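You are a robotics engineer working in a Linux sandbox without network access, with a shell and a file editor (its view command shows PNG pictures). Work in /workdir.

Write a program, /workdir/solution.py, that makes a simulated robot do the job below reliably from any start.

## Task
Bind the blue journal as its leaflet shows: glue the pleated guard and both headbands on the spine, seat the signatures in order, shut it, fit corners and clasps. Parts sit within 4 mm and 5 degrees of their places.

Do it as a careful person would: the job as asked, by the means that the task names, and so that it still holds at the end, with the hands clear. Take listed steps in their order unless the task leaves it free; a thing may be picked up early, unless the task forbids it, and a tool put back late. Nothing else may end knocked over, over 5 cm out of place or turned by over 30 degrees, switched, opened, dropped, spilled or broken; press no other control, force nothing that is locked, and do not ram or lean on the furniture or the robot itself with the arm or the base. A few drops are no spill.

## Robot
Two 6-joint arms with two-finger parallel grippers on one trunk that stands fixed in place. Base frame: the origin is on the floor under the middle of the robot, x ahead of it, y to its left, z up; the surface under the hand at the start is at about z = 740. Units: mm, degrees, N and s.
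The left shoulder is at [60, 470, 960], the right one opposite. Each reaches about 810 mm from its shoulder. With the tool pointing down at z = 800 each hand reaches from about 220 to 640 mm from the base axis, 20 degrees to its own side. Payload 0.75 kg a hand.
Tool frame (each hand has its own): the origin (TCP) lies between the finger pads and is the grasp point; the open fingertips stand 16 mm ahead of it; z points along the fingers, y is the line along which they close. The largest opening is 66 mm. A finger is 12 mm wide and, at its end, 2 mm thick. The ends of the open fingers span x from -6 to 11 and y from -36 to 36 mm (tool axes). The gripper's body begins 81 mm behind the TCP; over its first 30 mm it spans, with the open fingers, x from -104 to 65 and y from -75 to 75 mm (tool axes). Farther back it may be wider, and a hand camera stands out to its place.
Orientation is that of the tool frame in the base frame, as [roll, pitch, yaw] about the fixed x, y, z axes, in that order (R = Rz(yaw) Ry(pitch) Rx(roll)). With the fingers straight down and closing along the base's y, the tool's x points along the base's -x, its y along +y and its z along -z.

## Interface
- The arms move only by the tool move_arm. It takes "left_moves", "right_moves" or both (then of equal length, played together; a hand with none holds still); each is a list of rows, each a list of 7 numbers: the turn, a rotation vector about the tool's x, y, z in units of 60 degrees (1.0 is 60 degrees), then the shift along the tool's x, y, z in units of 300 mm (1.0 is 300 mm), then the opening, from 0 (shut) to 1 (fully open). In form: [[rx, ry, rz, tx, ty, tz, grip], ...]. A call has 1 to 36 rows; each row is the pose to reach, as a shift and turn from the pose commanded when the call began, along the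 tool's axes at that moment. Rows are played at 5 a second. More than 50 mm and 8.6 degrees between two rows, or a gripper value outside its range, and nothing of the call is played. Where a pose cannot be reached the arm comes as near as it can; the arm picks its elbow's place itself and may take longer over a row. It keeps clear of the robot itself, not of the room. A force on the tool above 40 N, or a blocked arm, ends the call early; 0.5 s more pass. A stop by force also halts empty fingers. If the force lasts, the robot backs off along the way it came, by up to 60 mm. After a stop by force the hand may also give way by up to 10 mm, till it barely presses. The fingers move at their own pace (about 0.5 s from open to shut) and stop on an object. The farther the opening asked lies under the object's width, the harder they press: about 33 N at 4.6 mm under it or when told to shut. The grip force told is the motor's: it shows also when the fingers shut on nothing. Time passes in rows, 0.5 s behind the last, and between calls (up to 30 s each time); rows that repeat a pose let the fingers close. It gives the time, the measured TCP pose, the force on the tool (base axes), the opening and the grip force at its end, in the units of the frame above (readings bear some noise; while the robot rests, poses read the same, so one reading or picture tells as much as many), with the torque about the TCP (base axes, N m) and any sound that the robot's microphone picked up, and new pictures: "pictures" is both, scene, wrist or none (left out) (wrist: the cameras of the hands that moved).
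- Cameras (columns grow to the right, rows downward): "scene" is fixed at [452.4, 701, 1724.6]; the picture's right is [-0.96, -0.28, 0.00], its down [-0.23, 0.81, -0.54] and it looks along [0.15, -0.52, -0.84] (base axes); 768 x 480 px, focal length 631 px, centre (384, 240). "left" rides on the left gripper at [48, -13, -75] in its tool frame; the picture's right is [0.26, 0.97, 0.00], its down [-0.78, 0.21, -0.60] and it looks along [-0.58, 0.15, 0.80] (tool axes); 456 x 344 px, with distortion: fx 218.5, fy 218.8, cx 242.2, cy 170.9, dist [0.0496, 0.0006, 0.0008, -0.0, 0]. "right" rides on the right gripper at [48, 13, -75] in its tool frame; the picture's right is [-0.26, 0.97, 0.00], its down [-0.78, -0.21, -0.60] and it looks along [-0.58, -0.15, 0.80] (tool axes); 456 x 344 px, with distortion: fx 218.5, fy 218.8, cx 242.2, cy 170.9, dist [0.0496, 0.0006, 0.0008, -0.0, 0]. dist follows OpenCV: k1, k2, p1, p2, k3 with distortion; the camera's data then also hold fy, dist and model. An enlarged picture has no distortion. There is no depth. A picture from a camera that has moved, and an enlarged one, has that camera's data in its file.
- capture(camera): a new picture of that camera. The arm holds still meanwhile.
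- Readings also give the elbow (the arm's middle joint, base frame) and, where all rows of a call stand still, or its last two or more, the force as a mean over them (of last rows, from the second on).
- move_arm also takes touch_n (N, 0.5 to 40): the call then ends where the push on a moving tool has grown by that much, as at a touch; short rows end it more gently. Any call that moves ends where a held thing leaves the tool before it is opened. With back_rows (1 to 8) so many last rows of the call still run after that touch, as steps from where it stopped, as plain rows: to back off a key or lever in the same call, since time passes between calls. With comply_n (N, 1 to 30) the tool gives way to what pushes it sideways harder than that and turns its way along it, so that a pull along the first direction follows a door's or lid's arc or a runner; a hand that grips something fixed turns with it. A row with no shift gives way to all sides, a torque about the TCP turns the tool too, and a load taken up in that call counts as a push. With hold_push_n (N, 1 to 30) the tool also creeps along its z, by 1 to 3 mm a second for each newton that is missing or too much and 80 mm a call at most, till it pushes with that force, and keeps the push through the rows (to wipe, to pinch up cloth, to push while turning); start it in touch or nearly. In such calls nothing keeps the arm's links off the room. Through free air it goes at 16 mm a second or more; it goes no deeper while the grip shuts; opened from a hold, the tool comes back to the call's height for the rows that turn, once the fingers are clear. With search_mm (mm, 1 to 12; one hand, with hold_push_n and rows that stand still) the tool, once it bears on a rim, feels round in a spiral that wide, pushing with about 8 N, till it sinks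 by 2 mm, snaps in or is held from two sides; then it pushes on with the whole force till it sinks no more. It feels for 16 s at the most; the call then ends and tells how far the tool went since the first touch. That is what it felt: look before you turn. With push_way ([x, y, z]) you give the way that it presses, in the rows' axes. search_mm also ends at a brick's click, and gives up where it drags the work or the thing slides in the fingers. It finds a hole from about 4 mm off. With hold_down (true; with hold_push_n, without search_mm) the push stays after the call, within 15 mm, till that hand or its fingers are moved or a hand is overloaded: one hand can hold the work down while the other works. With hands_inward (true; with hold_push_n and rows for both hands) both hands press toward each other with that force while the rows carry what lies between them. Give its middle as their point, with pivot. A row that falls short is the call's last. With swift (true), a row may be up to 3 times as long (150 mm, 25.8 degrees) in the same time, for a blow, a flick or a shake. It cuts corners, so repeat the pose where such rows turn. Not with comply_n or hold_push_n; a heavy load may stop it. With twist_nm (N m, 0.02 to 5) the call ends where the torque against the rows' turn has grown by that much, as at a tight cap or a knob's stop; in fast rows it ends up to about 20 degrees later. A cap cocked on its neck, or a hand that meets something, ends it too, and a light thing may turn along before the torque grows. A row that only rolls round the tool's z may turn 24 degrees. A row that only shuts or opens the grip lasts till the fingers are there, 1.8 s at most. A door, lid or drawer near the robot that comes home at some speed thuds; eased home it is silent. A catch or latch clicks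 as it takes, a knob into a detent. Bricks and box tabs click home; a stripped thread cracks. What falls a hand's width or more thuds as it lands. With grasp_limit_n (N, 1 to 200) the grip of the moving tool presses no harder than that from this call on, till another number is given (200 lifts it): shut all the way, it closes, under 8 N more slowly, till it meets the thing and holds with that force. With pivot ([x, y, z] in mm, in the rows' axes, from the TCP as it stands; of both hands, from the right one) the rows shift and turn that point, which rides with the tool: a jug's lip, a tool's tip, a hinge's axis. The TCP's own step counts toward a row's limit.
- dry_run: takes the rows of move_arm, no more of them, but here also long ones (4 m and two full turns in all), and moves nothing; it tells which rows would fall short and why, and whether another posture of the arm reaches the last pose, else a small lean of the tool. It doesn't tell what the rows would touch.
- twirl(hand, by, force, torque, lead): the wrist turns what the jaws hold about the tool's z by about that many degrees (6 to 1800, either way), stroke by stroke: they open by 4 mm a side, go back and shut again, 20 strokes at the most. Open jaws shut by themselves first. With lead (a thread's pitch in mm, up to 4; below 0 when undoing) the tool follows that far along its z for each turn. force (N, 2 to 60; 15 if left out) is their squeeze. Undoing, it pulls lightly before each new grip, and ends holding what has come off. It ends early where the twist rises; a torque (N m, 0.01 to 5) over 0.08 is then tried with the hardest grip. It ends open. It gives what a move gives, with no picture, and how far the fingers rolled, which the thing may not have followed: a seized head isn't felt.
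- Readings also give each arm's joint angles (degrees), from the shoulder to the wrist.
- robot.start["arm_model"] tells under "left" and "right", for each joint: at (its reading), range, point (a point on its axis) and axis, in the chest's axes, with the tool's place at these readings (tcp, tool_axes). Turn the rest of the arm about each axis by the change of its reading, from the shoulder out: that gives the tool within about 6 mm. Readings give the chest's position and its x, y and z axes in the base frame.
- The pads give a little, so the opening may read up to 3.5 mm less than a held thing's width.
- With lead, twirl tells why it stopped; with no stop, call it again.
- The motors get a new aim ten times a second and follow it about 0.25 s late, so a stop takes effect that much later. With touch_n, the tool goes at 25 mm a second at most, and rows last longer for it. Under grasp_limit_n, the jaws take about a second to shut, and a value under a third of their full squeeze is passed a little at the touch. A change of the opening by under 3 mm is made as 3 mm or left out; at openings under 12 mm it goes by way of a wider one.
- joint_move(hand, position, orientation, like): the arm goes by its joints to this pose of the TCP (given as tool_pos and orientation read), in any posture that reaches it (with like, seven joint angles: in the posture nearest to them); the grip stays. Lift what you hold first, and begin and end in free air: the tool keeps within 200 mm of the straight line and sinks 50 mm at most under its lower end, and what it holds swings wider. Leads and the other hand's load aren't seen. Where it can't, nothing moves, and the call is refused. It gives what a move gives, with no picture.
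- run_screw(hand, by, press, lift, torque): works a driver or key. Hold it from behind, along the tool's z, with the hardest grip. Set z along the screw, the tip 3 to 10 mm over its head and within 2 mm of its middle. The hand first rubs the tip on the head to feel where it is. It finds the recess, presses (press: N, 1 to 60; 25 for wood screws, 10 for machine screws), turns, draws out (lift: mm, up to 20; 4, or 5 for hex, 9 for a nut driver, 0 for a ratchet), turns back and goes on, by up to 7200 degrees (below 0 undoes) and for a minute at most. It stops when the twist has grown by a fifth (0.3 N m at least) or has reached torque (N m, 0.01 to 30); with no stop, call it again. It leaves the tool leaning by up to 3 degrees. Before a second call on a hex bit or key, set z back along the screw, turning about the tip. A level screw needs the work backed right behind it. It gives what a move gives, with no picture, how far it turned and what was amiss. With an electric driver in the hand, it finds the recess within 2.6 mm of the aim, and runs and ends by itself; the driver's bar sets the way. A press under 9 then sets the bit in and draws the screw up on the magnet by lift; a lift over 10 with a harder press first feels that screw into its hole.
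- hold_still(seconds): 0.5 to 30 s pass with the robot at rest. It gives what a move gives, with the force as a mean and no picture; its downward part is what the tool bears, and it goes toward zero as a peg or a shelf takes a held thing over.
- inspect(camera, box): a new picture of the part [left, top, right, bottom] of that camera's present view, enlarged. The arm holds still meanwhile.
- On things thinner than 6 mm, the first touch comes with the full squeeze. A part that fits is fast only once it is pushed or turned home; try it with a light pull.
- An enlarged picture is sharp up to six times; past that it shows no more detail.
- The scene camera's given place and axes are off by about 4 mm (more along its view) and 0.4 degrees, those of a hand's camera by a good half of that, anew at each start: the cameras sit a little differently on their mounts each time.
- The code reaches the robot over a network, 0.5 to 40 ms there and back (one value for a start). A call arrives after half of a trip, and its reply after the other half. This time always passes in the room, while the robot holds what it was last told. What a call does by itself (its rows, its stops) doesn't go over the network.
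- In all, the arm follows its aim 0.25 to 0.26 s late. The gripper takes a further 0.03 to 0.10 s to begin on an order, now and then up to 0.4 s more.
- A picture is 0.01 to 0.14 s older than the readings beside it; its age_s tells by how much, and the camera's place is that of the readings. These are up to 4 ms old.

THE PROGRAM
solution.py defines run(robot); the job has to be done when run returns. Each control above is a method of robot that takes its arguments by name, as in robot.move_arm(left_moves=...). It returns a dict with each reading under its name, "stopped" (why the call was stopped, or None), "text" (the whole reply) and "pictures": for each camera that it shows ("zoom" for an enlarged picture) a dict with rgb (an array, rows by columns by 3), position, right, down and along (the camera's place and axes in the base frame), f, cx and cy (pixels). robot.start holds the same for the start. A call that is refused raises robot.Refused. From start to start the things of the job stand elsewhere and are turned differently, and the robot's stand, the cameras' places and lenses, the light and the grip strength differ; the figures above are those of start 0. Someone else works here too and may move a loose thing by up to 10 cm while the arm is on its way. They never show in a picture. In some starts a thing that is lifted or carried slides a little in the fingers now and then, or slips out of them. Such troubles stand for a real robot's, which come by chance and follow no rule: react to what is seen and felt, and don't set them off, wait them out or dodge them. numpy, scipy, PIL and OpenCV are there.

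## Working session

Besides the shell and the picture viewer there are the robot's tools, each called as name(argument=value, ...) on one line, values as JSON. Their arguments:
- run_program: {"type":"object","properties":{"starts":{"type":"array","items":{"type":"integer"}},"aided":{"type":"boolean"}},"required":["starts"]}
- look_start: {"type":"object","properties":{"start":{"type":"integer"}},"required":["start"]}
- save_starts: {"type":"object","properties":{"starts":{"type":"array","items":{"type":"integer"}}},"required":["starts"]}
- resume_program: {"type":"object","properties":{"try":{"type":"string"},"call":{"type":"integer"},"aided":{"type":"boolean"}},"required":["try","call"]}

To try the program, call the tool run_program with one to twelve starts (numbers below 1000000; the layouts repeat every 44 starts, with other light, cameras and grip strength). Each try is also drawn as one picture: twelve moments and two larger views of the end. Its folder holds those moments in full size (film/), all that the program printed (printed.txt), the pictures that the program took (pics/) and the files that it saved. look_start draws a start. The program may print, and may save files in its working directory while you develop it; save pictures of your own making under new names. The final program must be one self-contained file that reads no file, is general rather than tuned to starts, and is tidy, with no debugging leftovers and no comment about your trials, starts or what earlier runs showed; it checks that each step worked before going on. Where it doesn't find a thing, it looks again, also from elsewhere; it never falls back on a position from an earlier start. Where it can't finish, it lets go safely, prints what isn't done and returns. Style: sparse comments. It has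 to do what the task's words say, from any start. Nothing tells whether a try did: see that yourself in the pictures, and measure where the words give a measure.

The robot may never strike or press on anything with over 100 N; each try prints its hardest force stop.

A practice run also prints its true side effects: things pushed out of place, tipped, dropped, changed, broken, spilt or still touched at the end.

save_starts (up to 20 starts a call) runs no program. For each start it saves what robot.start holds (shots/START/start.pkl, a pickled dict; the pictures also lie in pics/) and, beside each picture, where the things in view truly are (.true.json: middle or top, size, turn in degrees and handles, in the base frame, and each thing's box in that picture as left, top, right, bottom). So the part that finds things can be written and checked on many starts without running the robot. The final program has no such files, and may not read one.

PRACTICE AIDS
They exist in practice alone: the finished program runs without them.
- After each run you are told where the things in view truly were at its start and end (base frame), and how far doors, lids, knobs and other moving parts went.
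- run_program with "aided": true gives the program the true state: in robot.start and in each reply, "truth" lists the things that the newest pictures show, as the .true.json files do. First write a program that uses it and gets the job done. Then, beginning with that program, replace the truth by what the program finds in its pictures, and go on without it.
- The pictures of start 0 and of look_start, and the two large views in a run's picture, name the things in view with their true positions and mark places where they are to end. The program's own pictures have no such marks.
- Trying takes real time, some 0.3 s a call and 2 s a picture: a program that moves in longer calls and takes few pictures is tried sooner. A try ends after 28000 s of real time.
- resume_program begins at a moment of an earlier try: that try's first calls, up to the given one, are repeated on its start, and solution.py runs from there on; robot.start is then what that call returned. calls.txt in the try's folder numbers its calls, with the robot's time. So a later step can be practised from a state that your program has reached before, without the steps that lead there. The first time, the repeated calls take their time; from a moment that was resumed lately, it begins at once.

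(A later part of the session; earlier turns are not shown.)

```bash
cd /workdir && cat lg ltr; for s in 88 97 102 104 113; do echo "== $s"; grep -E "^== [345] |fitted|letgo|age " runs/053_start$s/log.txt | sed -n 1,12p | cut -c1-210; done
```

```text
#!/bin/bash
# lg START [grep-regex] [width] [from-regex] [to-regex]: the newest log of that start
d=$(ls -d /workdir/runs/*_start$1 | tail -1); sed -n "/${4:-.}/,/${5:-ZZZZ}/p" $d/log.txt | grep -vE '^  >> [0-9]+ [a-z_]+  stops so far' | sed -E 's/ ?\(the readings are from.*//; s/; the commanded pose.*//; s/-0\.0/0/g; s/([ [])0\.0/\10/g; s/\.00\b//g' | grep -E "${2:-.}" | cut -c1-${3:-200}
#!/bin/bash
# troubles of a start
./lg $1 '^==|Trouble|>>|  at |STRAY|GONE|glue p|flaw' ${2:-150} | grep -v 'changed by as much' | awk '/^==/{h=$0;next}{if(h)print substr(h,1,46);h="";print}' | head -${3:-30}
== 88
== 3 the pleated guard call 98 clock 127 cpu 34
  age age=137.20 drop=3.50
  letgo miss=[-0.2 0.2 1.9 -0.1 -0.3 0.4] what=guard est=[387.3 1.9 785.6][-0.1 -0.3] true=[389.0 0.0 785.0]y-90T0
  fitted share=0.70 mm=0.53 degrees=0.39 what=guard est=[387.3 1.6 783.8][0.1 -0.2] true=[389.0 0.0 783.0]y-90T0
== 4 a headband call 292 clock 358 cpu 56
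  age age=147.30 drop=3.50
  age age=172.30 drop=3.50
  age age=194.50 drop=3.50
  letgo miss=[-1.4 -0.1 4.4 -0.0 -0.1 0.2] what=headband est=[465.9 0.5 786.4][0.0 -0.1] true=[467.0 -1.0 786.0]y90T0
  fitted share=0.67 mm=4.58 degrees=1.07 what=headband est=[466.6 4.2 783.3][-0.5 0.4] true=[468.0 -1.0 782.0]y90T0
== 5 a headband call 538 clock 633 cpu 82
  age age=211.60 drop=3.50
== 97
== 3 the pleated guard call 176 clock 235 cpu 55
  age age=132.70 drop=3.50
  letgo miss=[0.9 -0.2 2.7 0.0 -0.2 -0.2] what=guard est=[366.6 0.4 786.5][0.0 -0.3] true=[367.0 0.0 786.0]y-90T0
  fitted share=0.68 mm=1.01 degrees=0.30 what=guard est=[366.4 -0.1 783.7][0.1 -0.3] true=[367.0 0.0 783.0]y-90T0
== 4 a headband call 363 clock 452 cpu 75
  age age=143.60 drop=3.50
  age age=170.50 drop=3.50
  letgo miss=[-1.1 0.3 4.4 0.3 -0.3 -0.1] what=headband est=[446.4 2.1 786.6][0.3 -0.3] true=[446.0 2.0 787.0]y-90T0
  fitted share=0.69 mm=2.29 degrees=1.75 what=headband est=[447.0 0.1 780.5][-0.2 -1.3] true=[447.0 2.0 782.0]y-88T0
== 5 a headband call 593 clock 710 cpu 98
  age age=199.90 drop=3.50
  letgo miss=[1.7 0.6 3.2 -0.2 0.1 0.3] what=headband est=[287.2 2.3 785.2][-0.2 0.0] true=[287.0 1.0 785.0]y-89T0
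== 102
== 3 the pleated guard call 103 clock 124 cpu 24
  age age=125.30 drop=3.50
  letgo miss=[0.2 -0.4 3.1 -0.1 0.0 -0.2] what=guard est=[364.9 1.0 786.7][-0.1 0.0] true=[360.0 0.0 787.0]y-90T0
  fitted share=0.74 mm=0.17 degrees=0.27 what=guard est=[364.6 1.1 783.6][0.1 -0.3] true=[360.0 0.0 783.0]y-90T0
== 4 a headband call 287 clock 333 cpu 45
  age age=119.60 drop=3.50
  age age=138.20 drop=3.50
  letgo miss=[-0.5 -0.7 3.4 -0.2 0.0 -0.2] what=headband est=[442.5 -1.8 785.4][-0.2 -0.0] true=[437.0 -2.0 786.0]y89T0
  fitted share=0.56 mm=3.31 degrees=0.26 what=headband est=[442.0 -1.5 785.3][-0.0 -0.3] true=[436.0 -2.0 782.0]y89T0
== 5 a headband call 472 clock 540 cpu 68
  age age=166.50 drop=7.50
  letgo miss=[0.6 0.4 7.9 0.1 0.0 0.2] what=headband est=[282.1 1.5 789.9][0.1 -0.0] true=[276.0 0.0 790.0]y90T0
== 104
== 3 the pleated guard call 207 clock 264 cpu 55
  age age=104.70 drop=3.50
  letgo miss=[-0.2 -0.6 3.4 -0.1 -0.0 -0.1] what=guard est=[443.7 -61.7 787.1][-0.1 -0.0] true=[438.0 -57.0 787.0]y-91T0
  fitted share=0.70 mm=0.80 degrees=0.20 what=guard est=[443.5 -61.7 783.9][0.1 -0.1] true=[438.0 -57.0 783.0]y-91T0
== 4 a headband call 390 clock 460 cpu 77
  age age=141.60 drop=3.50
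  letgo miss=[-0.8 0.7 3.9 0.0 0.0 0.2] what=headband est=[523.3 -60.3 786.0][0.1 0.0] true=[517.0 -56.0 787.0]y89T0
  fitted share=0.52 mm=4.01 degrees=0.47 what=headband est=[523.7 -57.2 783.2][0.1 -0.0] true=[517.0 -56.0 782.0]y89T0
== 5 a headband call 586 clock 681 cpu 99
  age age=166.70 drop=3.50
  letgo miss=[0.6 0.6 3.2 -0.4 0.0 0.0] what=headband est=[363.8 -60.0 785.3][-0.4 0.0] true=[358.0 -55.0 785.0]y-90T0
  fitted share=0.60 mm=0.46 degrees=1.45 what=headband est=[362.8 -60.5 781.8][-0.0 0.1] true=[357.0 -55.0 782.0]y-92T0
== 113
== 3 the pleated guard call 136 clock 189 cpu 42
  age age=131.80 drop=3.50
  letgo miss=[-0.4 -0.6 2.5 -0.1 -0.2 0.0] what=guard est=[392.1 -0.8 786.2][-0.1 -0.2] true=[389.0 3.0 787.0]y-90T0
  fitted share=0.70 mm=1.12 degrees=0.30 what=guard est=[392.6 -1.1 783.7][0.2 -0.2] true=[389.0 2.0 783.0]y-90T0
== 4 a headband call 324 clock 421 cpu 62
  age age=137.80 drop=5.00
  age age=156.90 drop=5.00
  letgo miss=[-1.0 -0.2 5.7 -0.1 -0.0 0.1] what=headband est=[470.4 -1.6 787.8][-0.1 -0.0] true=[466.0 2.0 787.0]y-91T0
  fitted share=0.56 mm=4.94 degrees=8.75 what=headband est=[471.8 2.0 785.1][8.6 1.5] true=[466.0 1.0 782.0]y-91T0
== 5 a headband call 532 clock 671 cpu 91
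  age age=175.10 drop=3.50
  letgo miss=[0.8 -0.4 2.8 -0.1 -0.1 0.3] what=headband est=[310.9 0.1 784.8][-0.1 -0.1] true=[307.0 3.0 785.0]y-90T0
```

```bash
cd /workdir && ./lg 88 . 260 '^== 4 ' '^== 6 ' | grep -vE "^  (plan|glue)" | tail -42
```

```text
  look134 0.78 | tool [0.1 0 -0.2 -0.1 0.1 0] | headband 0.75 [-0.1 -0.4 0 0 0 0.1]
  take end=[1.0 0.1 0.5 0 -0.2 -0.2] gap=35.10 what=headband est=[336.6 -310.1 755.9][0 0] true=[336.0 -311.0 756.0]y173T0
  look138 0.76 | tool [0.6 0.4 -0.1 -0.2 0 -0.3] | tool [-0.3 0.7 1.4 0 -0.1 0] | headband 0.74 [-0.4 0 -0.3 -0.1 0 -0.2] | case 0.77 [0.7 -0.6 0 0 0 -0.1] | pleated guard 0.71 [0.1 -0.1 0 0 0 -0.1]
  look142 0.74 | tool [0 -0.3 -0.3 -0.1 -0.3 -0.1] | tool [-0.2 0.4 0.7 0.1 0 0.1] | headband 0.74 [0 0 0.1 -0.2 -0.1 -0.1] | case 0.74 [-0.1 -0.3 0 0 0 0] | pleated guard 0.70 [0.2 0 0 0 0 0]
  bring miss=[-1.1 -0.2 -2.4 -0.4 -0.1 -0.1] what=headband est=[471.3 1.6 805.5][0.4 0.1] true=[473.0 0 805.0]y90T1
  age age=147.30 drop=3.50
  down 18:-0.6,0.7,-0.3 15:-0.9,0.4,-0.9 12:-1.1,-0.1,-1.5 9:-0.6,1.7,0.1 6:-0.9,1.6,1.0 4:-1.2,1.4,0.9
  lower miss=[-1.2 1.4 4.5 0.3 -0.2 0.3] what=headband est=[469.1 2.7 786.5][0.3 -0.2] true=[471.0 1.0 786.0]y90T0
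  look146 0.76 | tool [0.9 0 -0.1 -0.1 0.1 -0.2] | tool [-0.1 -0.1 -0.2 0 0 0] | headband 0.74 [0 0 -0.1 0 0 0] | case 0.76 [0 -0.2 0 0 0 -0.1] | pleated guard 0.69 [0.1 -0.1 0 0 0 0]
  look150 0.72 | tool [-0.3 -0.3 -0.9 -0.2 -0.1 -0.2] | tool [-0.1 0.2 0.2 0 0 0] | headband 0.73 [0 0 0.1 -0.1 0 -0.1] | case 0.71 [-0.1 -0.2 0 0 0 0.1] | pleated guard 0.67 [0.1 0 0 0 0 0]
  down 2:2.3,1.4,4.5 1:2.3,-2.4,1.5 0:2.2,-2.6,1.6
  bring miss=[0.1 -0.4 -0.9 0.1 0.1 -0.2] what=headband est=[470.1 1.2 803.9][0 -0.2] true=[472.0 0 804.0]y90T0
  age age=172.30 drop=3.50
  down 18:-0.3,0.1,-1.0 15:-0.9,0.5,0.3 12:-2.0,-1.3,-4.1 9:-1.2,-0.5,-2.5 6:1.0,1.2,1.1 4:0.2,0.3,0.5
  lower miss=[0.2 0.3 4.0 0 -0.3 0] what=headband est=[470.5 1.2 786.0][0.1 -0.3] true=[472.0 0 786.0]y89T0
  look154 0.77 | tool [0.8 -0.1 0.2 -0.1 0.2 -0.1] | tool [0.1 -0.1 -0.1 0 0 0] | headband 0.75 [0 0 -0.2 0 0 0] | case 0.77 [-0.5 0.1 0 0 0 -0.1] | pleated guard 0.71 [0 0 0 0 0 0]
  look158 0.76 | tool [0.2 0.1 -0.4 -0.2 0 -0.1] | tool [0 0 0.1 0 0 0] | headband 0.74 [0 0 0.2 0 0 0] | case 0.76 [0.1 -0.2 0 0 0 0] | pleated guard 0.71 [0 0 -0.1 0 0 0.1]
  down 2:3.7,0.3,4.0 1:1.7,-1.7,2.5 0:1.2,-1.7,2.3
  bring miss=[-0.3 0.4 -0.1 -0.1 0 0] what=headband est=[470.0 0.2 803.1][0.1 -0.1] true=[472.0 -2.0 803.0]y89T0
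  age age=194.50 drop=3.50
  down 18:0.4,-0.3,0.1 15:0.0,-0.3,0.2 12:-0.7,-1.1,-2.8 9:-0.3,-1.0,-0.6 6:-1.0,-1.5,-2.6 4:0.6,0.4,-2.0
  lower miss=[0.6 0.4 1.5 0.2 -0.3 -0.2] what=headband est=[470.4 1.1 783.6][0.3 -0.3] true=[472.0 -1.0 783.0]y89T0
  down 2:4.1,0.5,1.5 1:0.3,0.9,4.0 0:-0.4,-0.1,4.4
  letgo miss=[-1.4 -0.1 4.4 0 -0.1 0.2] what=headband est=[465.9 0.5 786.4][0 -0.1] true=[467.0 -1.0 786.0]y90T0
  STRAYED what=headband was=0.41 now=0.67
  look162 0.71 | tool [0.3 -0.1 0.3 0.1 0 0] | tool [0.4 0.1 0.6 0.1 0 0] | headband 0.67 [2.0 4.3 -3.1 -0.5 0.6 0.6] | case 0.74 [-1.4 -0.4 0 0 0 -0.3] | pleated guard 0.76 [0 0 0 0 0 0]
  fitted share=0.67 mm=4.58 degrees=1.07 what=headband est=[466.6 4.2 783.3][-0.5 0.4] true=[468.0 -1.0 782.0]y90T0
== 5 a headband call 538 clock 633 cpu 82
  look164 0.68 | tool [-0.5 0.1 -0.8 0 -0.2 0] | headband 0.61 [-0.2 0 0 0 0 0]
  look166 0.71 | tool [-0.1 0 -0.6 0.1 0.1 0] | headband 0.69 [0.1 0 0 0 0 0.1]
  take end=[0 -0.2 1.0 0.2 0 -0.2] gap=35.10 what=headband est=[407.0 -259.4 755.9][0 0] true=[408.0 -261.0 756.0]y-120T0
  look170 0.71 | tool [-0.3 -0.3 0 0.2 0.3 0.2] | tool [-0.3 0 0.5 0 0 0] | headband 0.53 [0 -0.1 0.3 -0.1 0 0.1] | case 0.75 [-0.1 1.1 0 0 0 0.2] | pleated guard 0.66 [-0.3 0 0 0 -0.1 0]
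  look174 0.71 | tool [-0.5 -0.1 -0.4 0.1 0 0] | tool [0 0.1 0.2 0 0.1 0] | headband 0.69 [0 0 0.1 0 0.1 0] | case 0.72 [0.1 -0.1 0 0 0 0] | pleated guard 0.62 [-0.1 0 0 0 0 0]
  bring miss=[0.3 -0.3 -0.6 -0.3 0 0.1] what=headband est=[303.3 1.7 803.6][0.4 -0.1] true=[305.0 0 804.0]y-91T1
  age age=211.60 drop=3.50
  down 18:-0.1,-2.0,-3.4 15:-0.1,-2.0,-0.6 12:0.0,0,-0.1 9:0.4,1.0,1.5 6:-1.2,1.0,-0.3 4:-1.4,1.3,1.2
  lower miss=[-1.4 1.3 4.7 0.1 0.2 0.1] what=headband est=[302.2 2.7 786.6][0.2 0.2] true=[304.0 1.0 787.0]y-90T0
  down 2:-4.9,1.3,4.7 1:0.4,-0.6,4.0
  letgo miss=[1.4 -0.6 4.0 0 -0.1 0.2] what=headband est=[307.5 0.8 786.0][0 -0.1] true=[309.0 -1.0 786.0]y-90T0
  look178 0.69 | tool [-0.2 -0.2 0.2 0.1 0.1 0.1] | tool [-0.1 -0.5 0.1 -0.1 0 -0.1] | headband 0.49 [-1.8 -1.1 -0.9 0 0.7 0.3] | case 0.69 [0.8 -0.3 0 0 0 -0.2] | pleated guard 0.71 [-0.1 0 0 0 0 0]
  fitted share=0.49 mm=3.51 degrees=0.80 what=headband est=[306.5 -0.4 785.1][0 0.6] true=[308.0 -1.0 782.0]y-90T0
== 6 the red signature call 589 clock 689 cpu 90
```

```bash
cd /workdir && ./lg 94 . 230 '^== 3 ' '^== 4 ' | grep -vE "^  (plan|glue)" | tail -12;  ./lg 94 'fitted|letgo|seat|Trouble|>>|square|^==|pressed|STRAY' 200 '^== 4 '
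```

```text
  take end=[0.5 1.6 0.7 0.2 -0.2 0.3] gap=36.50 what=guard est=[390.3 -185.3 757.5][0 0] true=[392.0 -182.0 758.0]y-88T0
  look74 0.8 | tool [0.3 0 -0.3 -0.1 0.1 0.2] | tool [-0.3 0.1 0.5 0 -0.1 0.1] | pleated guard 0.73 [-1.4 -0.2 -0.3 0.5 0.3 0] | case 0.89 [-0.1 0 0 0 0 0.1]
  look82 0.69 | tool [0.1 -0.4 1.0 -0.2 -0.3 0.4] | tool [0.6 -0.2 -0.8 -0.1 0 -0.2] | pleated guard 0.60 [0 0 -0.1 0.1 0.1 0] | case 0.82 [0.3 0.2 0 0 0 0]
  bring miss=[0 -0.8 -0.6 -0.2 0 -0.1] what=guard est=[365.2 1.0 794.3][0.2 0] true=[367.0 6.0 793.0]y-90T0
  age age=124.90 drop=3.50
  down 8:-0.1,-0.8,-2.7 6:-0.1,-0.8,-0.7 4:0.4,0,-1.2
  lower miss=[0.4 0 2.3 0.1 -0.1 -0.2] what=guard est=[365.6 0.2 785.9][0.1 -0.1] true=[367.0 5.0 785.0]y-90T0
  down 2:0.4,0.0,2.3
  letgo miss=[0.4 0 2.3 0.1 -0.1 -0.2] what=guard est=[365.6 0.2 785.9][0.1 -0.1] true=[367.0 5.0 785.0]y-90T0
  look90 0.76 | tool [0.2 0.2 -0.9 -0.1 0.5 0.1] | tool [-0.6 -0.2 0 -0.2 -0.2 0.1] | pleated guard 0.67 [-0.4 0.4 -1.4 -0.2 0 0] | case 0.76 [-0.4 0.1 0.1 0 0 0.1]
  fitted share=0.67 mm=1 degrees=0.27 what=guard est=[364.8 0.7 784.6][-0.1 -0.1] true=[367.0 5.0 785.0]y-90T0
== 4 a headband call 296 clock 328 cpu 48
== 4 a headband call 296 clock 328 cpu 48
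  STRAYED what=pleated guard was=0.46 now=0.64
  letgo miss=[-2.0 -0.6 3.6 -0.1 0.1 0] what=headband est=[444.2 -0.5 785.8][0 0.1] true=[445.0 5.0 786.0]y-90T0
  STRAYED what=headband was=0.47 now=0.72
  fitted share=0.72 mm=3.30 degrees=2.25 what=headband est=[444.9 3.7 782.2][0.6 -2.2] true=[445.0 4.0 782.0]y-90T0
== 5 a headband call 458 clock 515 cpu 69
  letgo miss=[1.0 -0.2 2.0 0.2 0.3 0.3] what=headband est=[284.2 0.2 784.0][0.2 0.2] true=[286.0 4.0 784.0]y90T1
  fitted share=0.66 mm=0.88 degrees=0.54 what=headband est=[284.3 0.7 781.2][-0.5 0.2] true=[286.0 4.0 782.0]y90T0
== 6 the red signature call 507 clock 569 cpu 77
  seat miss=[-2.7 -2.1 13.9 -0.4 3.4 -0.5] what=signature est=[366.1 12.7 845.2][-0.9 3.6] true=[369.0 17.0 848.0]y-91T2
  seat miss=[0.8 0.1 0.7 0 0 -0.1] what=signature est=[366.4 14.4 832.2][-0.6 0.2] true=[367.0 19.0 833.0]y-90T1
  seated share=0.77 mm=1.70 degrees=2.79 d=[0.5 0.7 -0.2 2.6 -0.3 -1.0] what=signature est=[365.7 12.6 831.2][2.0 -0.1] true=[367.0 17.0 831.0]y-90T2
== 7 the yellow signature call 580 clock 645 cpu 84
  seat miss=[0.7 0.2 0.4 0 -0.1 -0.2] what=signature est=[366.4 7.0 832.0][-0.5 0.1] true=[367.0 12.0 832.0]y-90T1
  seated share=0.77 mm=0.85 degrees=0.78 d=[-0.2 0.2 -0.8 0.6 0.1 -0.5] what=signature est=[365.7 6.3 830.7][0 0.3] true=[367.0 11.0 831.0]y-90T0
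== 8 the green signature call 630 clock 693 cpu 89
  seat miss=[-0.3 0.5 -0.3 0.2 0 0] what=signature est=[365.6 -0.4 831.3][-0.4 0.2] true=[367.0 4.0 831.0]y-90T1
  seated share=0.76 mm=2.62 degrees=2.93 d=[-0.9 0.1 -0.3 2.9 0.4 -0.5] what=signature est=[365.3 -3.2 831.3][2.3 0.6] true=[367.0 2.0 831.0]y-90T3
== 9 the blue signature call 678 clock 740 cpu 94
  seat miss=[2.6 0.3 1.8 0 -0.4 -0.2] what=signature est=[368.3 -7.6 833.5][-0.6 -0.2] true=[368.0 -3.0 831.0]y-90T1
  seated share=0.78 mm=3.44 degrees=3.30 d=[-1.7 -0.8 0.1 2.8 1.6 -0.5] what=signature est=[365.8 -11.2 831.7][2.2 1.8] true=[368.0 -6.0 831.0]y-90T3
== 10 the purple signature call 730 clock 798 cpu 99
  seat miss=[0.1 2.1 1.3 0.2 0.2 0.3] what=signature est=[366.3 -13.2 833.0][-0.5 0.4] true=[367.0 -9.0 831.0]y-89T1
  seated share=0.75 mm=0.74 degrees=3.42 d=[-1.7 1.9 -0.3 2.0 1.1 -2.5] what=signature est=[364.7 -14.2 831.5][1.4 1.4] true=[367.0 -11.0 831.0]y-89T2
== 11 shutting the front board call 780 clock 857 cpu 105
== 12 shutting the back board call 800 clock 895 cpu 106
== 13 squaring the boards call 819 clock 928 cpu 108
  square angles=[89.9 89.7] true [89.9, 90.1]
== 14 a clasp call 823 clock 936 cpu 110
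  letgo miss=[0.6 0.5 -0.7 0.2 -0.2 0.1] what=clasp est=[396.6 1.0 878.4][0.2 -0.3] true=[398.0 6.0 879.0]y91T1
  fitted share=0.78 mm=1.06 degrees=0.58 what=clasp est=[396.7 1.5 879.4][-0.1 -0.6] true=[398.0 6.0 879.0]y91T0 true [89.8, 90.1]
== 15 a clasp call 873 clock 995 cpu 116
  letgo miss=[0.6 -0.6 1.1 0.1 -0.2 -0.1] what=clasp est=[332.7 -0.3 880.0][0.1 -0.3] true=[334.0 4.0 880.0]y91T1
  fitted share=0.83 mm=0.61 degrees=0.60 what=clasp est=[332.5 0 879.3][0 -0.7] true=[334.0 4.0 879.0]y91T0 true [90.0, 90.0]
== 16 a corner call 929 clock 1065 cpu 122
  letgo miss=[1.3 1.0 -0.9 0.2 -0.1 0.2] what=corner est=[438.6 27.5 874.0][1.7 -0.2] true=[439.0 32.0 874.0]y-89T3
  fitted share=0.77 mm=1.81 degrees=3.27 what=corner est=[438.4 27.4 874.1][5.0 -0.2] true=[440.0 32.0 874.0]y-89T1 true [89.4, 90.6]
== 17 a corner call 987 clock 1136 cpu 128
  letgo miss=[-0.7 0.2 -0.4 0 0 -0.1] what=corner est=[288.7 25.4 874.2][0.7 -0.1] true=[290.0 29.0 874.0]y91T2
  fitted share=0.77 mm=1.35 degrees=1.25 what=corner est=[288.0 24.4 874.6][-0.4 0.5] true=[289.0 29.0 874.0]y91T1 true [89.4, 90.7]
== 18 a corner call 1042 clock 1198 cpu 133
  letgo miss=[-0.2 0.3 0.9 0.2 -0.2 -0.1] what=corner est=[289.7 -25.6 875.5][0.4 -0.3] true=[291.0 -21.0 875.0]y92T4
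  fitted share=0.74 mm=1.77 degrees=0.95 what=corner est=[288.3 -26.2 875.1][0.4 0.7] true=[291.0 -21.0 874.0]y91T1 true [89.1, 90.7]
== 19 a corner call 1103 clock 1271 cpu 142
Trouble: the corner did not go on
== 19 a corner call 1214 clock 1386 cpu 157
  letgo miss=[1.3 -0.4 3.3 0.3 -0.4 -0.1] what=corner est=[439.7 -24.0 878.5][-0.3 -0.6] true=[440.0 -16.0 876.0]y-89T2
  STRAYED what=corner was=0.36 now=0.85
  fitted share=0.85 mm=4.48 degrees=10.72 what=corner est=[438.6 -22.4 874.7][12.0 0.1] true=[441.0 -16.0 874.0]y-89T2 true [88.2, 91.6]
Trouble: the corner does not sit right
== 19 a corner call 1271 clock 1452 cpu 163
  STRAYED what=corner was=0.54 now=0.74
  >> CASE MOVED 1286 move_arm [365.0, 28.0, 774.0] [362.0, 37.0, 776.0]
  >> CASE MOVED 1287 move_arm [362.0, 37.0, 776.0] [374.0, 35.0, 790.0]
  >> CASE MOVED 1289 move_arm [375.0, 35.0, 790.0] [375.0, 31.0, 774.0]
  >> 1303 joint_move  heard: thud
Trouble: the corner did not go on
== 19 a corner call 1370 clock 1570 cpu 193
  letgo miss=[1.4 -0.7 2.9 0 -0.4 0] what=corner est=[449.0 -24.4 878.1][-0.7 -0.6] true=[450.0 -16.0 878.0]y-91T1
  fitted share=0.72 mm=1.14 degrees=0.72 what=corner est=[448.8 -23.5 875.1][-0.6 -0.8] true=[450.0 -16.0 874.0]y-91T1 true [90.8, 90.9]
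== 20 the last squaring of the boards call 1412 clock 1622 cpu 203
  square angles=[91.5 89.4] true [90.8, 90.9]
== end clock 1693 cpu 209
```

```bash
cd /workdir && ./lg 94 . 250 '^== 19 ' '^== 20 ' | sed -n 1,36p | grep -v "^  loc"; echo; ./lg 98 . 250 '^== 19 ' '^== end ' | grep -E "down|lower|Trouble|==|letgo|bring|at " | head -40
```

```text
== 19 a corner call 1103 clock 1271 cpu 142
  plan what=corner n=15 cost=7.80 awk=6.35 slants=[10.0 10.1] at=[-8.0 0 -5.0] open=27.20
  plan what=corner n=15 cost=7.80 awk=6.35 slants=[10.0 10.1] at=[-8.0 0 -5.0] open=27.20
  look340 0.7 | tool [-0.3 0.6 0 0 0.2 0] | corner 0.68 [0.2 0 0.1 1.1 -3.1 -0.6]
  look342 0.79 | tool [-0.5 0.2 -0.2 0.1 0.2 -0.1] | corner 0.79 [-0.1 -0.1 0.5 -1.1 -0.6 0.3]
  take end=[0 0 0.4 -0.1 0 -0.5] gap=6.50 what=corner est=[304.4 -344.1 776.5][0 -3.7] true=[308.0 -340.0 776.0]y-89T1
  look346 0.7 | tool [-0.9 -2.6 -0.7 0.5 -0.1 -0.1] | tool [0 -0.8 1.6 0.1 0 0] | corner 0.76 [1.0 0 -0.5 0.4 -0.3 -0.2] | case 0.66 [0.6 0.4 0 0 0 0.1] | front board 0.71 [0 0 0 -0.1 0 0] | back board 0.74 [0 -0.1 0 0.3 0 -0.1]
  look350 0.71 | tool [-0.1 -0.9 -1.1 0.5 -0.1 0] | tool [-0.3 -0.1 0.4 0 0.1 0] | corner 0.76 [0.3 0 -0.5 0.2 -0.5 -0.1] | case 0.68 [0 0.1 0 0 0 -0.1] | front board 0.77 [-0.1 0 0 0.2 0 0] | back board 0.74 [0 0 0 -0.1 0 0]
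  bring miss=[-0.8 0.5 -0.1 0.2 -0.1 0.1] what=corner est=[438.8 -24.7 903.1][0 0] true=[440.0 -19.0 901.0]y-89T3
  age age=0 drop=0
  down 25:0.8,-0.5,0.4 22:0.9,-0.1,3.1 20:0.7,0.7,5.8
  lower miss=[0.7 0.7 25.5 0.2 -0.2 0] what=corner est=[438.8 -23.4 900.4][0.4 -0.3] true=[440.0 -18.0 898.0]y-89T3
  look354 0.67 | tool [-0.8 -2.0 -0.8 0.6 -0.3 0] | tool [0 -0.3 0 0.1 0 0] | corner 0.74 [0 0 0.2 0.1 0 0] | case 0.61 [0.3 0.2 0 0 0 0] | front board 0.65 [0 0 0 -0.8 0 0] | back board 0.74 [0 0 0 -0.5 0 0]
  look358 0.72 | tool [-0.8 -1.4 -0.6 0.3 -0.2 -0.1] | tool [-0.2 0.1 0.1 0 0 0] | corner 0.75 [0.1 0 -0.2 0.1 -0.3 0] | case 0.69 [-0.2 0.2 0 0 0 0] | front board 0.76 [0 0 0 1.0 0 0] | back board 0.74 [0 0 0 0.3 0 0]
  bring miss=[0 -0.5 -3.9 0 -0.1 0] what=corner est=[438.1 -22.8 907.0][0 -0.1] true=[439.0 -17.0 905.0]y-89T3
  age age=0 drop=0
  down 25:0.1,-0.5,0.5 22:0.4,-0.2,3.4 20:0.5,0.6,5.7
  lower miss=[0.5 0.6 25.4 0.4 -0.4 -0.3] what=corner est=[438.7 -22.6 900.4][0.3 -0.6] true=[440.0 -17.0 898.0]y-89T2
  look362 0.67 | tool [-0.9 -2.1 -0.9 0.5 -0.2 0] | tool [0 -0.1 -0.1 0 0 0] | corner 0.74 [0 0 0.2 0.1 0 0] | case 0.62 [0.2 -0.2 0 0 0 0] | front board 0.66 [0 0 0 -1.2 0 0] | back board 0.73 [0 0 0 -0.4 0 0]
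  look366 0.67 | tool [-0.7 0.6 1.5 -0.1 -0.4 0.1] | tool [-0.2 -0.1 0.1 0 0 0] | corner 0.61 [0 0 0 0.1 0.1 0] | case 0.66 [-0.2 0.5 0 0 0 -0.2] | front board 0.73 [0 0 0 1.3 0 0] | back board 0.71 [0 0 0 0.3 0 0]
  bring miss=[0.1 -0.1 -0.6 0.3 0 -0.2] what=corner est=[437.9 -23.1 903.7][-0.4 -0.2] true=[439.0 -17.0 901.0]y-89T3
  age age=0 drop=0
  down 25:1.0,0,1.1 22:1.2,0.1,3.8 20:1.3,0.3,6.4
  lower miss=[1.3 0.3 25.9 0.4 -0.4 -0.3] what=corner est=[439.4 -22.8 901.1][0.3 -0.6] true=[441.0 -17.0 898.0]y-89T3
  at fit:1980 < fit_corner:2031
Trouble: the corner did not go on
  find what=binding board share=0.83 p=[365.5 0.3 774.0] yaw=0.05
  find what=case share=0.70 p=[364.8 2.8 773.9] yaw=0.95
== 19 a corner call 1214 clock 1386 cpu 157
  look371 0.68 | tool [-0.5 -3.3 -0.9 0.7 -0.3 0] | tool [0 -3.7 1.4 0.2 -0.2 0.1] | corner 0.76 [0 0 0.1 0 0 0] | case 0.64 [0.3 -0.5 0 0 0 0.1] | front board 0.69 [0 0 0 -1.2 0 0] | back board 0.75 [0 0 0 -0.4 0 0]
  look375 0.7 | tool [0.7 -1.1 -0.3 0.2 -0.1 0] | tool [-1.0 0.1 0.1 0 0 0.1] | corner 0.77 [0.2 0 -0.3 0 -0.2 0] | case 0.67 [-0.6 -0.3 0 0 0 0.1] | front board 0.74 [0 0 0 0.4 0 0] | back board 0.74 [0 0 0 0.1 0 0]
  bring miss=[0.5 -0.3 1.0 0.2 0 0] what=corner est=[437.9 -23.4 902.1][-0.8 -0.1] true=[439.0 -15.0 900.0]y-89T3
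  age age=0 drop=0
  down 25:0.2,0.2,0.9 22:0.5,0,0.9 20:1.2,-0.6,0.9 17:1.7,-1.5,0.7 14:1.4,-1.3,-1.6 11:1.6,-1.5,0.2 8:1.5,-1.0,1.6 6:1.2,-0.4,3.5 3:1.4,-0.5,4.1 0:1.3,-0.4,3.3
  lower miss=[1.3 -0.4 3.3 0.3 -0.4 -0.1] what=corner est=[439.7 -24.0 878.5][-0.3 -0.6] true=[440.0 -16.0 876.0]y-89T2
  letgo miss=[1.3 -0.4 3.3 0.3 -0.4 -0.1] what=corner est=[439.7 -24.0 878.5][-0.3 -0.6] true=[440.0 -16.0 876.0]y-89T2

== 19 a corner call 1098 clock 1258 cpu 135
  bring miss=[-0.1 0.4 1.9 0.2 -0.2 0.2] what=corner est=[439.7 -22.5 900.7][-0.5 0.2] true=[435.0 -29.0 900.0]y-90T1
  down 25:-0.3,0.3,-0.9 22:0.4,0.2,1.1 20:0.3,-0.2,-0.3 17:0,0.6,1.7 14:0.5,0.2,1.3 11:0.5,0.4,2.6 8:0.2,0.2,1.8 6:0.3,0.2,3.4 3:0.2,0.4,3.5 0:0.5,0.6,4.9
  lower miss=[0.5 0.6 4.9 0.3 -0.3 0.1] what=corner est=[440.3 -21.3 879.5][0 -0.3] true=[436.0 -28.0 879.0]y-89T1
  bring miss=[-0.4 0.1 0.4 0 -0.1 0.2] what=corner est=[440.2 -22.5 902.1][-0.2 0.1] true=[435.0 -29.0 902.0]y-90T1
  down 25:0,0.1,-0.3 22:-0.1,0.1,-0.2 20:0.4,0.2,0.8 17:0.1,0.3,0.3 14:0.3,-0.1,1.1 11:0.3,0.7,2.3 8:0.1,0.4,2.0 6:0.3,-0.1,2.0 3:0.0,0,2.9 0:0.2,0.2,4.0
  lower miss=[0.2 0.2 4.0 0.4 -0.4 0.1] what=corner est=[440.2 -22.1 878.4][0.1 -0.4] true=[435.0 -29.0 878.0]y-89T1
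  bring miss=[-0.2 0 -0.1 -0.1 -0.2 0] what=corner est=[439.8 -23.2 902.5][0 0.3] true=[435.0 -30.0 902.0]y-90T1
  down 25:0.3,0.4,1.3 22:-0.7,0,0.1 20:-0.3,0.9,2.5 17:0.1,0.8,3.0 14:-0.1,0.7,2.6 11:0.0,0.7,3.9 8:0.3,0.9,5.1
  lower miss=[0.3 0.9 13.5 0.2 -0.4 0] what=corner est=[440.1 -22.3 887.9][0 -0.3] true=[435.0 -29.0 888.0]y-90T1
  at fit:1980 < fit_corner:2031
Trouble: the corner did not go on
== 19 a corner call 1219 clock 1367 cpu 145
  bring miss=[0.5 0.3 1.4 0.1 -0.1 0] what=corner est=[439.5 -23.1 900.8][0 0.2] true=[434.0 -31.0 901.0]y-90T1
  down 25:-0.4,-0.7,1.6 22:0.7,0.6,4.3 20:0.8,0.8,4.4 17:0.2,0.2,3.4 14:0.0,0.2,4.4 11:0.5,0.9,5.4
  lower miss=[0.5 0.9 16.6 0.4 -0.5 0.2] what=corner est=[440.7 -21.8 890.7][0.5 -0.4] true=[435.0 -30.0 891.0]y-89T0
  bring miss=[-0.5 -0.3 -3.8 -0.3 0 0.1] what=corner est=[440.3 -22.5 905.9][0.4 0.1] true=[435.0 -30.0 906.0]y-90T1
  down 25:-0.2,-0.5,-0.1 22:-0.5,-0.1,-2.2 20:-0.2,0.3,0.8 17:-0.2,0.3,2.5 14:0.1,1.0,4.9
  lower miss=[0.1 1.0 18.9 0.4 -0.4 0.1] what=corner est=[440.0 -21.7 893.0][0.5 -0.3] true=[435.0 -30.0 893.0]y-90T1
  bring miss=[0 -0.1 0 0.2 -0.1 0] what=corner est=[440.0 -22.8 902.1][0 0.2] true=[434.0 -31.0 902.0]y-90T1
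  down 25:0.1,-0.1,0.1 22:0.5,0.4,2.9 20:0.3,0.1,1.4 17:0.1,0.4,2.3 14:0.4,0.4,2.3 11:0.8,0.7,4.1 8:0.4,0.7,4.4 6:0.6,0.5,4.6
  lower miss=[0.6 0.5 10.1 0.2 -0.6 0] what=corner est=[440.8 -22.3 884.2][0.4 -0.5] true=[435.0 -30.0 884.0]y-90T1
  at fit:1980 < fit_corner:2031
Trouble: the corner did not go on
== 19 a corner call 1320 clock 1457 cpu 153
  bring miss=[0.1 -0.1 1.1 -0.1 -0.1 -0.1] what=corner est=[440.2 -22.8 900.9][0.3 0.2] true=[434.0 -31.0 901.0]y-90T1
  down 25:-0.3,0.0,-0.4 22:-0.7,0.0,0.5 20:0.4,-0.6,3.2 17:0.9,0.1,5.1
  lower miss=[0.9 0.1 21.9 0.2 -0.4 0] what=corner est=[441.4 -22.8 895.8][0.4 -0.3] true=[436.0 -31.0 896.0]y-90T1
  bring miss=[-0.3 -0.1 -0.8 0.1 -0.1 0.1] what=corner est=[440.7 -22.9 902.7][0.1 0.2] true=[434.0 -31.0 903.0]y-90T1
  down 25:-0.2,0.3,0.9 22:0,0.1,0.9 20:0.6,0.2,-0.1 17:0.2,0.0,0.2 14:0.3,0.1,1.8 11:0.3,0.1,3.7 8:0.3,0.1,3.8 6:0.1,0.3,4.3 3:0.3,0.1,4.2 0:0.6,0.2,6.2
  lower miss=[0.6 0.2 6.2 0.3 -0.6 0.1] what=corner est=[441.2 -22.6 880.1][0.5 -0.5] true=[435.0 -31.0 880.0]y-90T1
  bring miss=[0 -0.4 -0.1 0 0.2 0] what=corner est=[440.3 -23.0 902.0][0.4 -0.1] true=[435.0 -31.0 902.0]y-90T1
  down 25:-0.4,0.5,0.1 22:-0.7,0.9,1.0 20:-0.4,0.3,0.8 17:-0.3,0.3,2.0 14:0.1,0.7,3.4 11:0.2,0.1,2.3 8:0.5,0.4,4.8
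  lower miss=[0.5 0.4 13.2 0.5 -0.2 0.2] what=corner est=[440.8 -22.8 887.0][0.9 -0.1] true=[435.0 -31.0 887.0]y-90T1
  at fit:1980 < fit_corner:2031
Trouble: the corner did not go on
== 19 a corner call 1418 clock 1543 cpu 160
  bring miss=[0.3 0.2 0.7 0 -0.2 0] what=corner est=[440.0 -23.5 901.2][0.4 0.3] true=[434.0 -32.0 902.0]y-90T1
  down 25:-0.7,-0.3,0.3 22:0.4,-0.1,1.6 20:0.5,0.7,3.8 17:0.4,0.9,4.1 14:0.3,0.6,4.5
  lower miss=[0.3 0.6 18.5 0.3 -0.3 -0.1] what=corner est=[440.8 -22.6 892.4][0.6 -0.2] true=[435.0 -31.0 893.0]y-90T1
```

```bash
cd /workdir && cat show.py; ./lg 98 'look|fitted|square|==' 250 '^== 13 ' '^== 20 ' | cut -c1-260 | grep -E "fitted|square|==|front board" | sed -E 's/\| tool \[[^]]*\] //g' | head -34
```

```text
import sys,pickle,glob,re
exec(open('/workdir/dev.py').read())
d=sys.argv[1] if '/' in sys.argv[1] else sorted(glob.glob(f'/workdir/runs/*_start{sys.argv[1]}'))[-1]
raw=sys.argv[2].startswith('!')
L=[l for l in pickle.load(open(d+'/log.pkl','rb')) if re.search(sys.argv[2].lstrip('!'),l['name'])]
a=sys.argv[4].split(':') if len(sys.argv)>4 else ['','']
L=L[slice(*[int(x) if x else None for x in a])];cols=int(sys.argv[3]) if len(sys.argv)>3 else 3
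ims=[];w=min(1300//cols,650)
for l in L:
    im=cv2.imdecode(l['pic']['jpg'] if raw or l.get('shown') is None else l['shown'],1);im=cv2.resize(im,(w,int(w*im.shape[0]/im.shape[1])),interpolation=cv2.INTER_AREA);cv2.putText(im,l['name'],(3,14),0,.5,(0,0,0),3);cv2.putText(im,l['name'],(3,14),0,.5,(255,255,0),1);ims.append(im)
sheet(ims,cols);print(d,len(ims))
== 13 squaring the boards call 807 clock 924 cpu 107
  look253 0.66 | case 0.65 [-2.0 0 0 0 0 -0.1] | front board 0.74 [0 0 0 0 0 0] | back board 0.76 [0 0 0 -0.1 0 0]
  square angles=[90.3 90.1] true [90.2, 90.0]
== 14 a clasp call 811 clock 931 cpu 108
  look261 0.78 | clasp 0.79 [0.2 -0.2 0.3 -0.2 0.2 0.3] | case 0.79 [1.7 0.5 0 0 0 0] | front board 0.83 [0 0 0 0 0 0] | back board 0.82 [0 0 0 0.3 0 0]
  look265 0.78 | clasp 0.80 [0 0 0 -0.1 0.2 0] | case 0.78 [0.2 0.2 0 0 0 0] | front board 0.80 [0 0 0 0.1 0 0] | back board 0.81 [0 -0.1 0 0.1 0 0]
  look269 0.78 | clasp 0.76 [-0.4 0.6 -2.6 -0.3 -0.3 -0.1] | case 0.78 [0.1 -0.3 0 0 0 -0.1] | front board 0.80 [0 0 0 -0.2 0 0] | back board 0.81 [0 -0.1 0 -0.4 0 0]
  fitted share=0.76 mm=0.87 degrees=0.46 what=clasp est=[397.0 2.5 879.5][-0.1 -0.5] true=[392.0 -5.0 879.0]y91T0 true [90.2, 90.1]
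== 15 a clasp call 869 clock 994 cpu 113
  look277 0.81 | clasp 0.80 [0 -0.2 -0.1 -0.4 0.3 0] | case 0.82 [0.4 0.4 0 0 0 0.1] | front board 0.83 [0 0 0 0.3 0 0] | back board 0.83 [0 -0.1 0 0.2 0 0]
  look281 0.79 | clasp 0.79 [0 0 0.1 0 0.3 0] | case 0.79 [0.1 -0.1 0 0 0 0] | front board 0.80 [0 0 0 0 0 0] | back board 0.82 [0 0 0 0 0 0]
  look285 0.77 | clasp 0.82 [0.2 0 -1.3 -0.2 -0.4 0.1] | case 0.77 [-0.2 -0.3 0 0 0 -0.1] | front board 0.77 [0 0 0 0 0 0] | back board 0.77 [0 0 0 -0.1 0 0]
  fitted share=0.82 mm=1.08 degrees=0.50 what=clasp est=[333.1 1.6 879.4][0 -0.5] true=[328.0 -5.0 879.0]y91T0 true [90.3, 90.1]
== 16 a corner call 921 clock 1058 cpu 119
  look293 0.79 | corner 0.76 [0.5 -0.1 0.1 -0.3 0.2 -0.1] | case 0.80 [0 -0.1 0 0 0 0] | front board 0.80 [0 0 0 0 0 0] | back board 0.85 [0 0 0 -0.1 0 0]
  look297 0.77 | corner 0.77 [0 0 0.1 0 0.2 0] | case 0.78 [-0.1 -0.1 0 0 0 0.1] | front board 0.75 [0 0 0 -0.2 0 0] | back board 0.84 [0 0 0 -0.2 0 0]
  look301 0.77 | corner 0.74 [0.9 0 -0.7 -0.4 -0.7 -0.2] | case 0.76 [-0.2 -0.3 0 0 0 0.1] | front board 0.76 [0 0 0 0 0 0] | back board 0.83 [0 0 0 0.1 0 0]
  fitted share=0.74 mm=1.82 degrees=0.80 what=corner est=[440.4 26.5 874.1][0 -0.8] true=[435.0 19.0 874.0]y-89T0 true [90.3, 90.1]
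== 17 a corner call 975 clock 1123 cpu 124
  look309 0.78 | corner 0.81 [0.2 -0.4 0.1 -0.4 0 0.3] | case 0.77 [0.1 0.2 0 0 0 -0.1] | front board 0.78 [0 0 0 0.1 0 0] | back board 0.85 [0 0 0 0.1 0 0]
  look313 0.77 | corner 0.80 [-0.1 0 0.2 -0.2 0.1 0.1] | case 0.77 [0.1 -0.1 0 0 0 0] | front board 0.80 [0 0 0 0 0 0] | back board 0.83 [0 0 0 0 0 0]
  look317 0.76 | corner 0.78 [-0.4 -1.5 0.9 -0.8 0.9 0.1] | case 0.75 [0 0.2 0 0 0 0.1] | front board 0.78 [0 0 0 -0.2 0 0] | back board 0.83 [0 0 0 -0.1 0 0]
  fitted share=0.78 mm=0.78 degrees=0.91 what=corner est=[290.7 24.5 874.8][-0.2 0.7] true=[286.0 19.0 874.0]y91T0 true [89.7, 90.7]
== 18 a corner call 1030 clock 1186 cpu 130
  look325 0.74 | corner 0.76 [0.2 -0.2 0.1 -0.6 0.1 0.4] | case 0.71 [-0.6 -0.7 0 0 0 -0.4] | front board 0.69 [0 0 0 0.1 0 0] | back board 0.82 [0 0 0 -0.2 0 0]
  look329 0.72 | corner 0.74 [-0.1 0 0.2 0 0 0.1] | case 0.70 [0.1 -0.1 0 0 0 0.1] | front board 0.68 [0 0 0 -0.2 0 0] | back board 0.78 [0 0 0 0 0 0]
  look333 0.7 | corner 0.75 [-1.0 -0.9 0 0.4 1.0 0.6] | case 0.68 [-0.3 0.4 0 0 0 0] | front board 0.75 [0 0 0 -0.1 0 0] | back board 0.71 [0 0 0 0 0 0]
  fitted share=0.75 mm=1.50 degrees=1.26 what=corner est=[289.9 -24.5 874.7][0 0.8] true=[286.0 -30.0 874.0]y91T1 true [89.7, 90.7]
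== 19 a corner call 1098 clock 1258 cpu 135
  look341 0.77 | corner 0.73 [-0.3 -0.2 0.3 -0.1 -0.1 0.1] | case 0.78 [0.4 0.4 0 0 0 0.1] | front board 0.75 [0 0 0 0.1 0 0] | back board 0.81 [0 0 -0.1 0 0 0]
  look345 0.77 | corner 0.77 [0.2 0.1 -0.3 -0.1 -0.1 -0.1] | case 0.77 [0.2 -0.1 0 0 0 0.1] | front board 0.74 [0 0 0 -0.1 0 0] | back board 0.82 [0 0 -0.1 0 0 0]
  look349 0.78 | corner 0.78 [-0.1 -0.1 0.1 -0.1 0 0] | case 0.78 [-0.1 0.1 0 0 0 -0.2] | front board 0.73 [0 0 0 0.2 0 0] | back board 0.81 [0 0 0 0.2 0 0]
  look353 0.78 | corner 0.76 [0 0 0 -0.1 -0.1 0] | case 0.79 [0.2 -0.2 0 0 0 0.1] | front board 0.76 [0 0 0 -0.1 0 0] | back board 0.83 [0 0 0 -0.1 0 0]
  look357 0.79 | corner 0.78 [-0.1 -0.1 0.2 -0.1 0 0] | case 0.79 [-0.2 -0.4 0 0 0 -0.2] | front board 0.71 [0 0 0 0.2 0 0] | back board 0.83 [0 0 0 0.2 0 0]
```

```bash
cd /workdir && python3 show.py 98 '^(34[6-9]|35[0-3]):19' 4; cat src/c_models.py; cat runs/053_start98/calls.txt | sed -n 1135,1156p | cut -c1-200
```

```text
/workdir/runs/053_start98 8


# ---------------------------------------------------------------- the parts (mm)

def box(x, y, z):
    return np.array([(a, b, c) for a in span(x) for b in span(y) for c in span(z)], float)


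def span(a):
    return (-a, a) if np.isscalar(a) else a


def prism(profile, axis, ends):
    return np.array([np.insert(np.array(p, float), axis, e) for p in profile for e in span(ends)])


def drum(radii, heights, centre=(0, 0)):
    turn = np.arange(20) * np.pi / 10
    return np.array([(centre[0] + r * np.cos(a), centre[1] + r * np.sin(a), z)
                     for r, z in zip(np.broadcast_to(radii, len(heights)), heights) for a in turn])


def cover_shape(label):
    """The hinge is the x axis; the open cover lies along +y with its inner face at z = 0."""
    solids = [(box(85, (0, 112), (-4, 0)), 'navy'), (box(80.3, (3, 107.5), (0, 0.1)), 'cream')]
    solids += [(box((x - 11, x + 11), (90.5, 112.3), (-4.3, 0.3)), 'brown') for x in (-32, 32)]
    if label:
        solids.append((box(33.2, (25.1, 75), (0.1, 0.2)), 'green', 0.5))
    return Shape(solids, 1)


def signature_shape(colour):
    tab = TAB[colour]
    return Shape([(prism([(-1, 0), (1, 0), (1.85, 3), (1.85, 90), (-1.85, 90), (-1.85, 3)], 0, 73), 'paper'),
                  (box((tab - 10, tab + 10), 2.4, (81, 105)), colour, 2)])


def palm_shape(side):
    """The gripper's body, its two cameras and the wrist."""
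    sizes = [((-26, 24), 75, (-105, -81)), ((-36, 24), 30, (-160, -100)), ((-104, -30), 26, (-140, -88)),
             ((24, 65), (-1 * side, -25 * side), (-100, -72)), ((40, 76), (-1 * side, -25 * side), (-141, -100)),
             (26, 30, (-230, -150))]
    return Shape([(box(*size), 'black', 0) for size in sizes])


# The binding board's origin is the top of the spine where the case lies in the middle of its block.
LEVEL, DECK, MAT = 774.0, -26.0, -34.0
RACK, STANDS, HOLDER = (198, 236, 274, 312, 350), (-285, -345), (65, -335)
ORDER = ('red', 'yellow', 'green', 'blue', 'purple')
TAB = {colour: 24 * (k - 2) for k, colour in enumerate(ORDER)}
PITCH = 7.2

TABLE = Shape([(box((-208, 600), 900, (MAT - 30, MAT)), 'mat', 0)])
BOARD = Shape([(box((-162, 122), 390, (-32, DECK)), 'wood', 0.5), (box(95, 100, (DECK, -4)), 'block', 0.5),
               (drum(24, (DECK, 20), HOLDER), 'cork', 0.5)]
              + [(box((-60, 40), (y + 3 * w, y + 9 * w), (DECK, -4.5)), 'cork', 0.3) for y in RACK for w in (1, -1)]
              + [(box((-140, -50), (y - 2, y + 2), (DECK, 14)), 'steel') for y in STANDS], 1)
SPINE = Shape([(box(85, 23, (-4, 0)), 'navy'), (box(83.4, 21.1, (0, 0.1)), 'lining')], 1)
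FRONT, BACK = cover_shape(True), cover_shape(False)
SIGNATURES = {colour: signature_shape(colour) for colour in ORDER}
GUARD = Shape([(box(75.5, 18.7, (0, 2)), 'grey')] + [(box((73.7 * w, 75.5 * w), 18.7, (0, 15)), 'grey', 3) for w in (1, -1)]
              + [(prism([(y - 0.7, 0), (y + 0.7, 0), (y + 0.7, 15.2), (y, 19.2), (y - 0.7, 15.2)], 0, 75.5), 'grey')
                 for y in PITCH * (np.arange(6) - 2.5)])
BAND = Shape([(box(4, 17.9, (0.85, 11.35)), 'cloth'), (box(3.2, 17.2, (0, 1)), 'cloth', 0),
              (prism([(x * w, z) for w in (1, -1) for x, z in ((4, 11.35), (4, 12), (3.24, 14.35), (1.24, 15.8))], 1, 18), 'stripe')]
             + [(box(3.99, (17.7 * w, 17.89 * w), (0.86, 11.3)), 'cloth', 1.5) for w in (1, -1)])
CLASP = Shape([(box(7.9, 28.9, (0, 1.4)), 'brass'), (drum((4.5, 4.5, 2.7), (1.4, 2.4, 4.4)), 'brass', 0)]
              + [(prism(np.array(leg) * [w, 1], 0, 7.9), 'brass') for w in (1, -1)
                 for leg in ([(28.9, 0), (27.5, 0), (27.5, -14.9), (28.9, -14.9)],
                             [(28.9, -14.9), (27.5, -14.9), (29.1, -19.3), (29.9, -19.3)])])
CORNER = Shape([(box((-24, 1.6), 3.42, (0, 1.2)), 'brass'), (box((0, 1.6), 3.42, (-24, 0)), 'brass')]
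               + [(np.array([(x, w * (y - t), z) for t in (0, 1) for x, y, z in
                             ((0, 3.42, 0), (-24, 3.42, 0), (-22, 3.6, -4), (-2, 4.5, -24), (-0.5, 4.5, -24))]), 'brass')
                  for w in (1, -1)])
BOTTLE = Shape([(drum((10, 17, 17), (31, 37, 105)), 'white'), (drum(9.5, (17, 31)), 'green'), (drum((1.3, 3.7), (0, 17)), 'green')])

TRUNK = Shape([(box((-200, 150), 600, (600, 835)), 'black', 0)], 50)
LIMB = Shape([(box(48, 48, (-40, 335)), 'black', 0)])
BLADE = np.array([(8.7, -0.1, 16), (-1, -0.1, 16), (8.7, 2.15, 16), (-1, 2.15, 16), (18, 4.5, -30), (18, 22.3, -30),
                  (-26.6, 7.05, -55), (-26.6, 22, -55)])
HEEL = np.array([(x, y, z) for x, z in ((16, -30), (27.5, -46), (27.5, -53), (20, -59), (20, -81), (-24, -81), (-24, -52))
                 for y in (1.6 - z / 10, 26)])
FINGERS = [Shape([(BLADE * [1, way, 1], 'black'), (HEEL * [1, way, 1], 'black', 0)]) for way in (1, -1)]
1135 1297.6 s joint_move
1136 1298.3 s joint_move
1137 1299.8 s move_arm
1138 1300.6 s joint_move
1139 1301.3 s joint_move
1140 1302.9 s move_arm
1141 1303.6 s joint_move
1142 1304.4 s joint_move
1143 1305.1 s joint_move
1144 1305.8 s joint_move
1145 1306.5 s joint_move
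1146 1307.3 s joint_move
1147 1308.0 s joint_move
1148 1308.7 s joint_move
1149 1309.4 s joint_move
1150 1310.2 s joint_move
1151 1310.9 s joint_move
1152 1311.6 s joint_move
1153 1313.7 s move_arm
1154 1315.5 s move_arm
1155 1315.5 s inspect
1156 1315.6 s inspect
```

View /workdir/v/m.png

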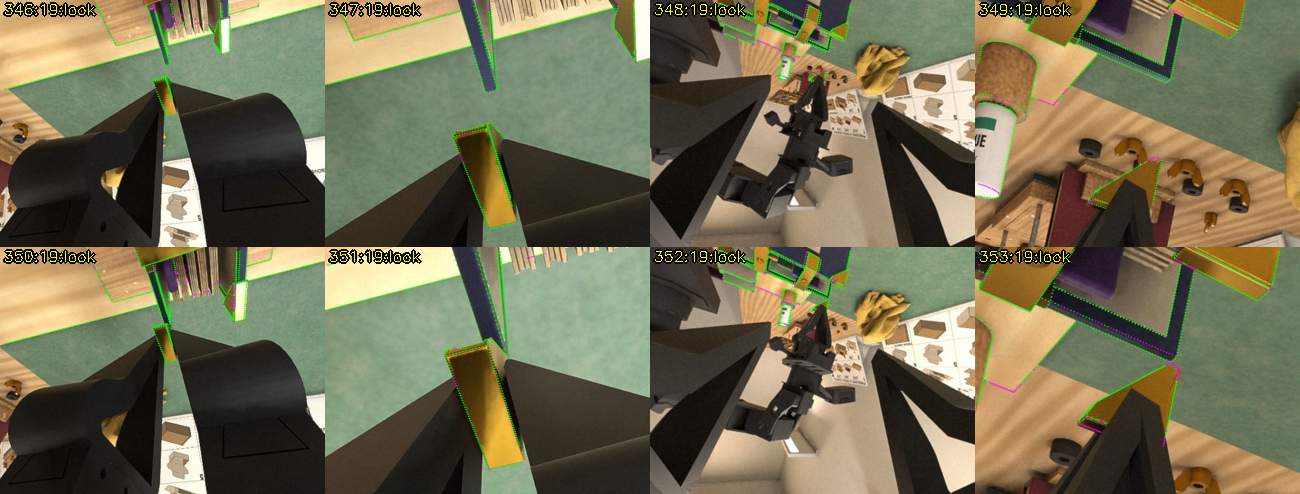

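```bash
cd /workdir && python3 show.py 94 '^(35[1-8]):19' 4
```

```text
/workdir/runs/053_start94 8
```

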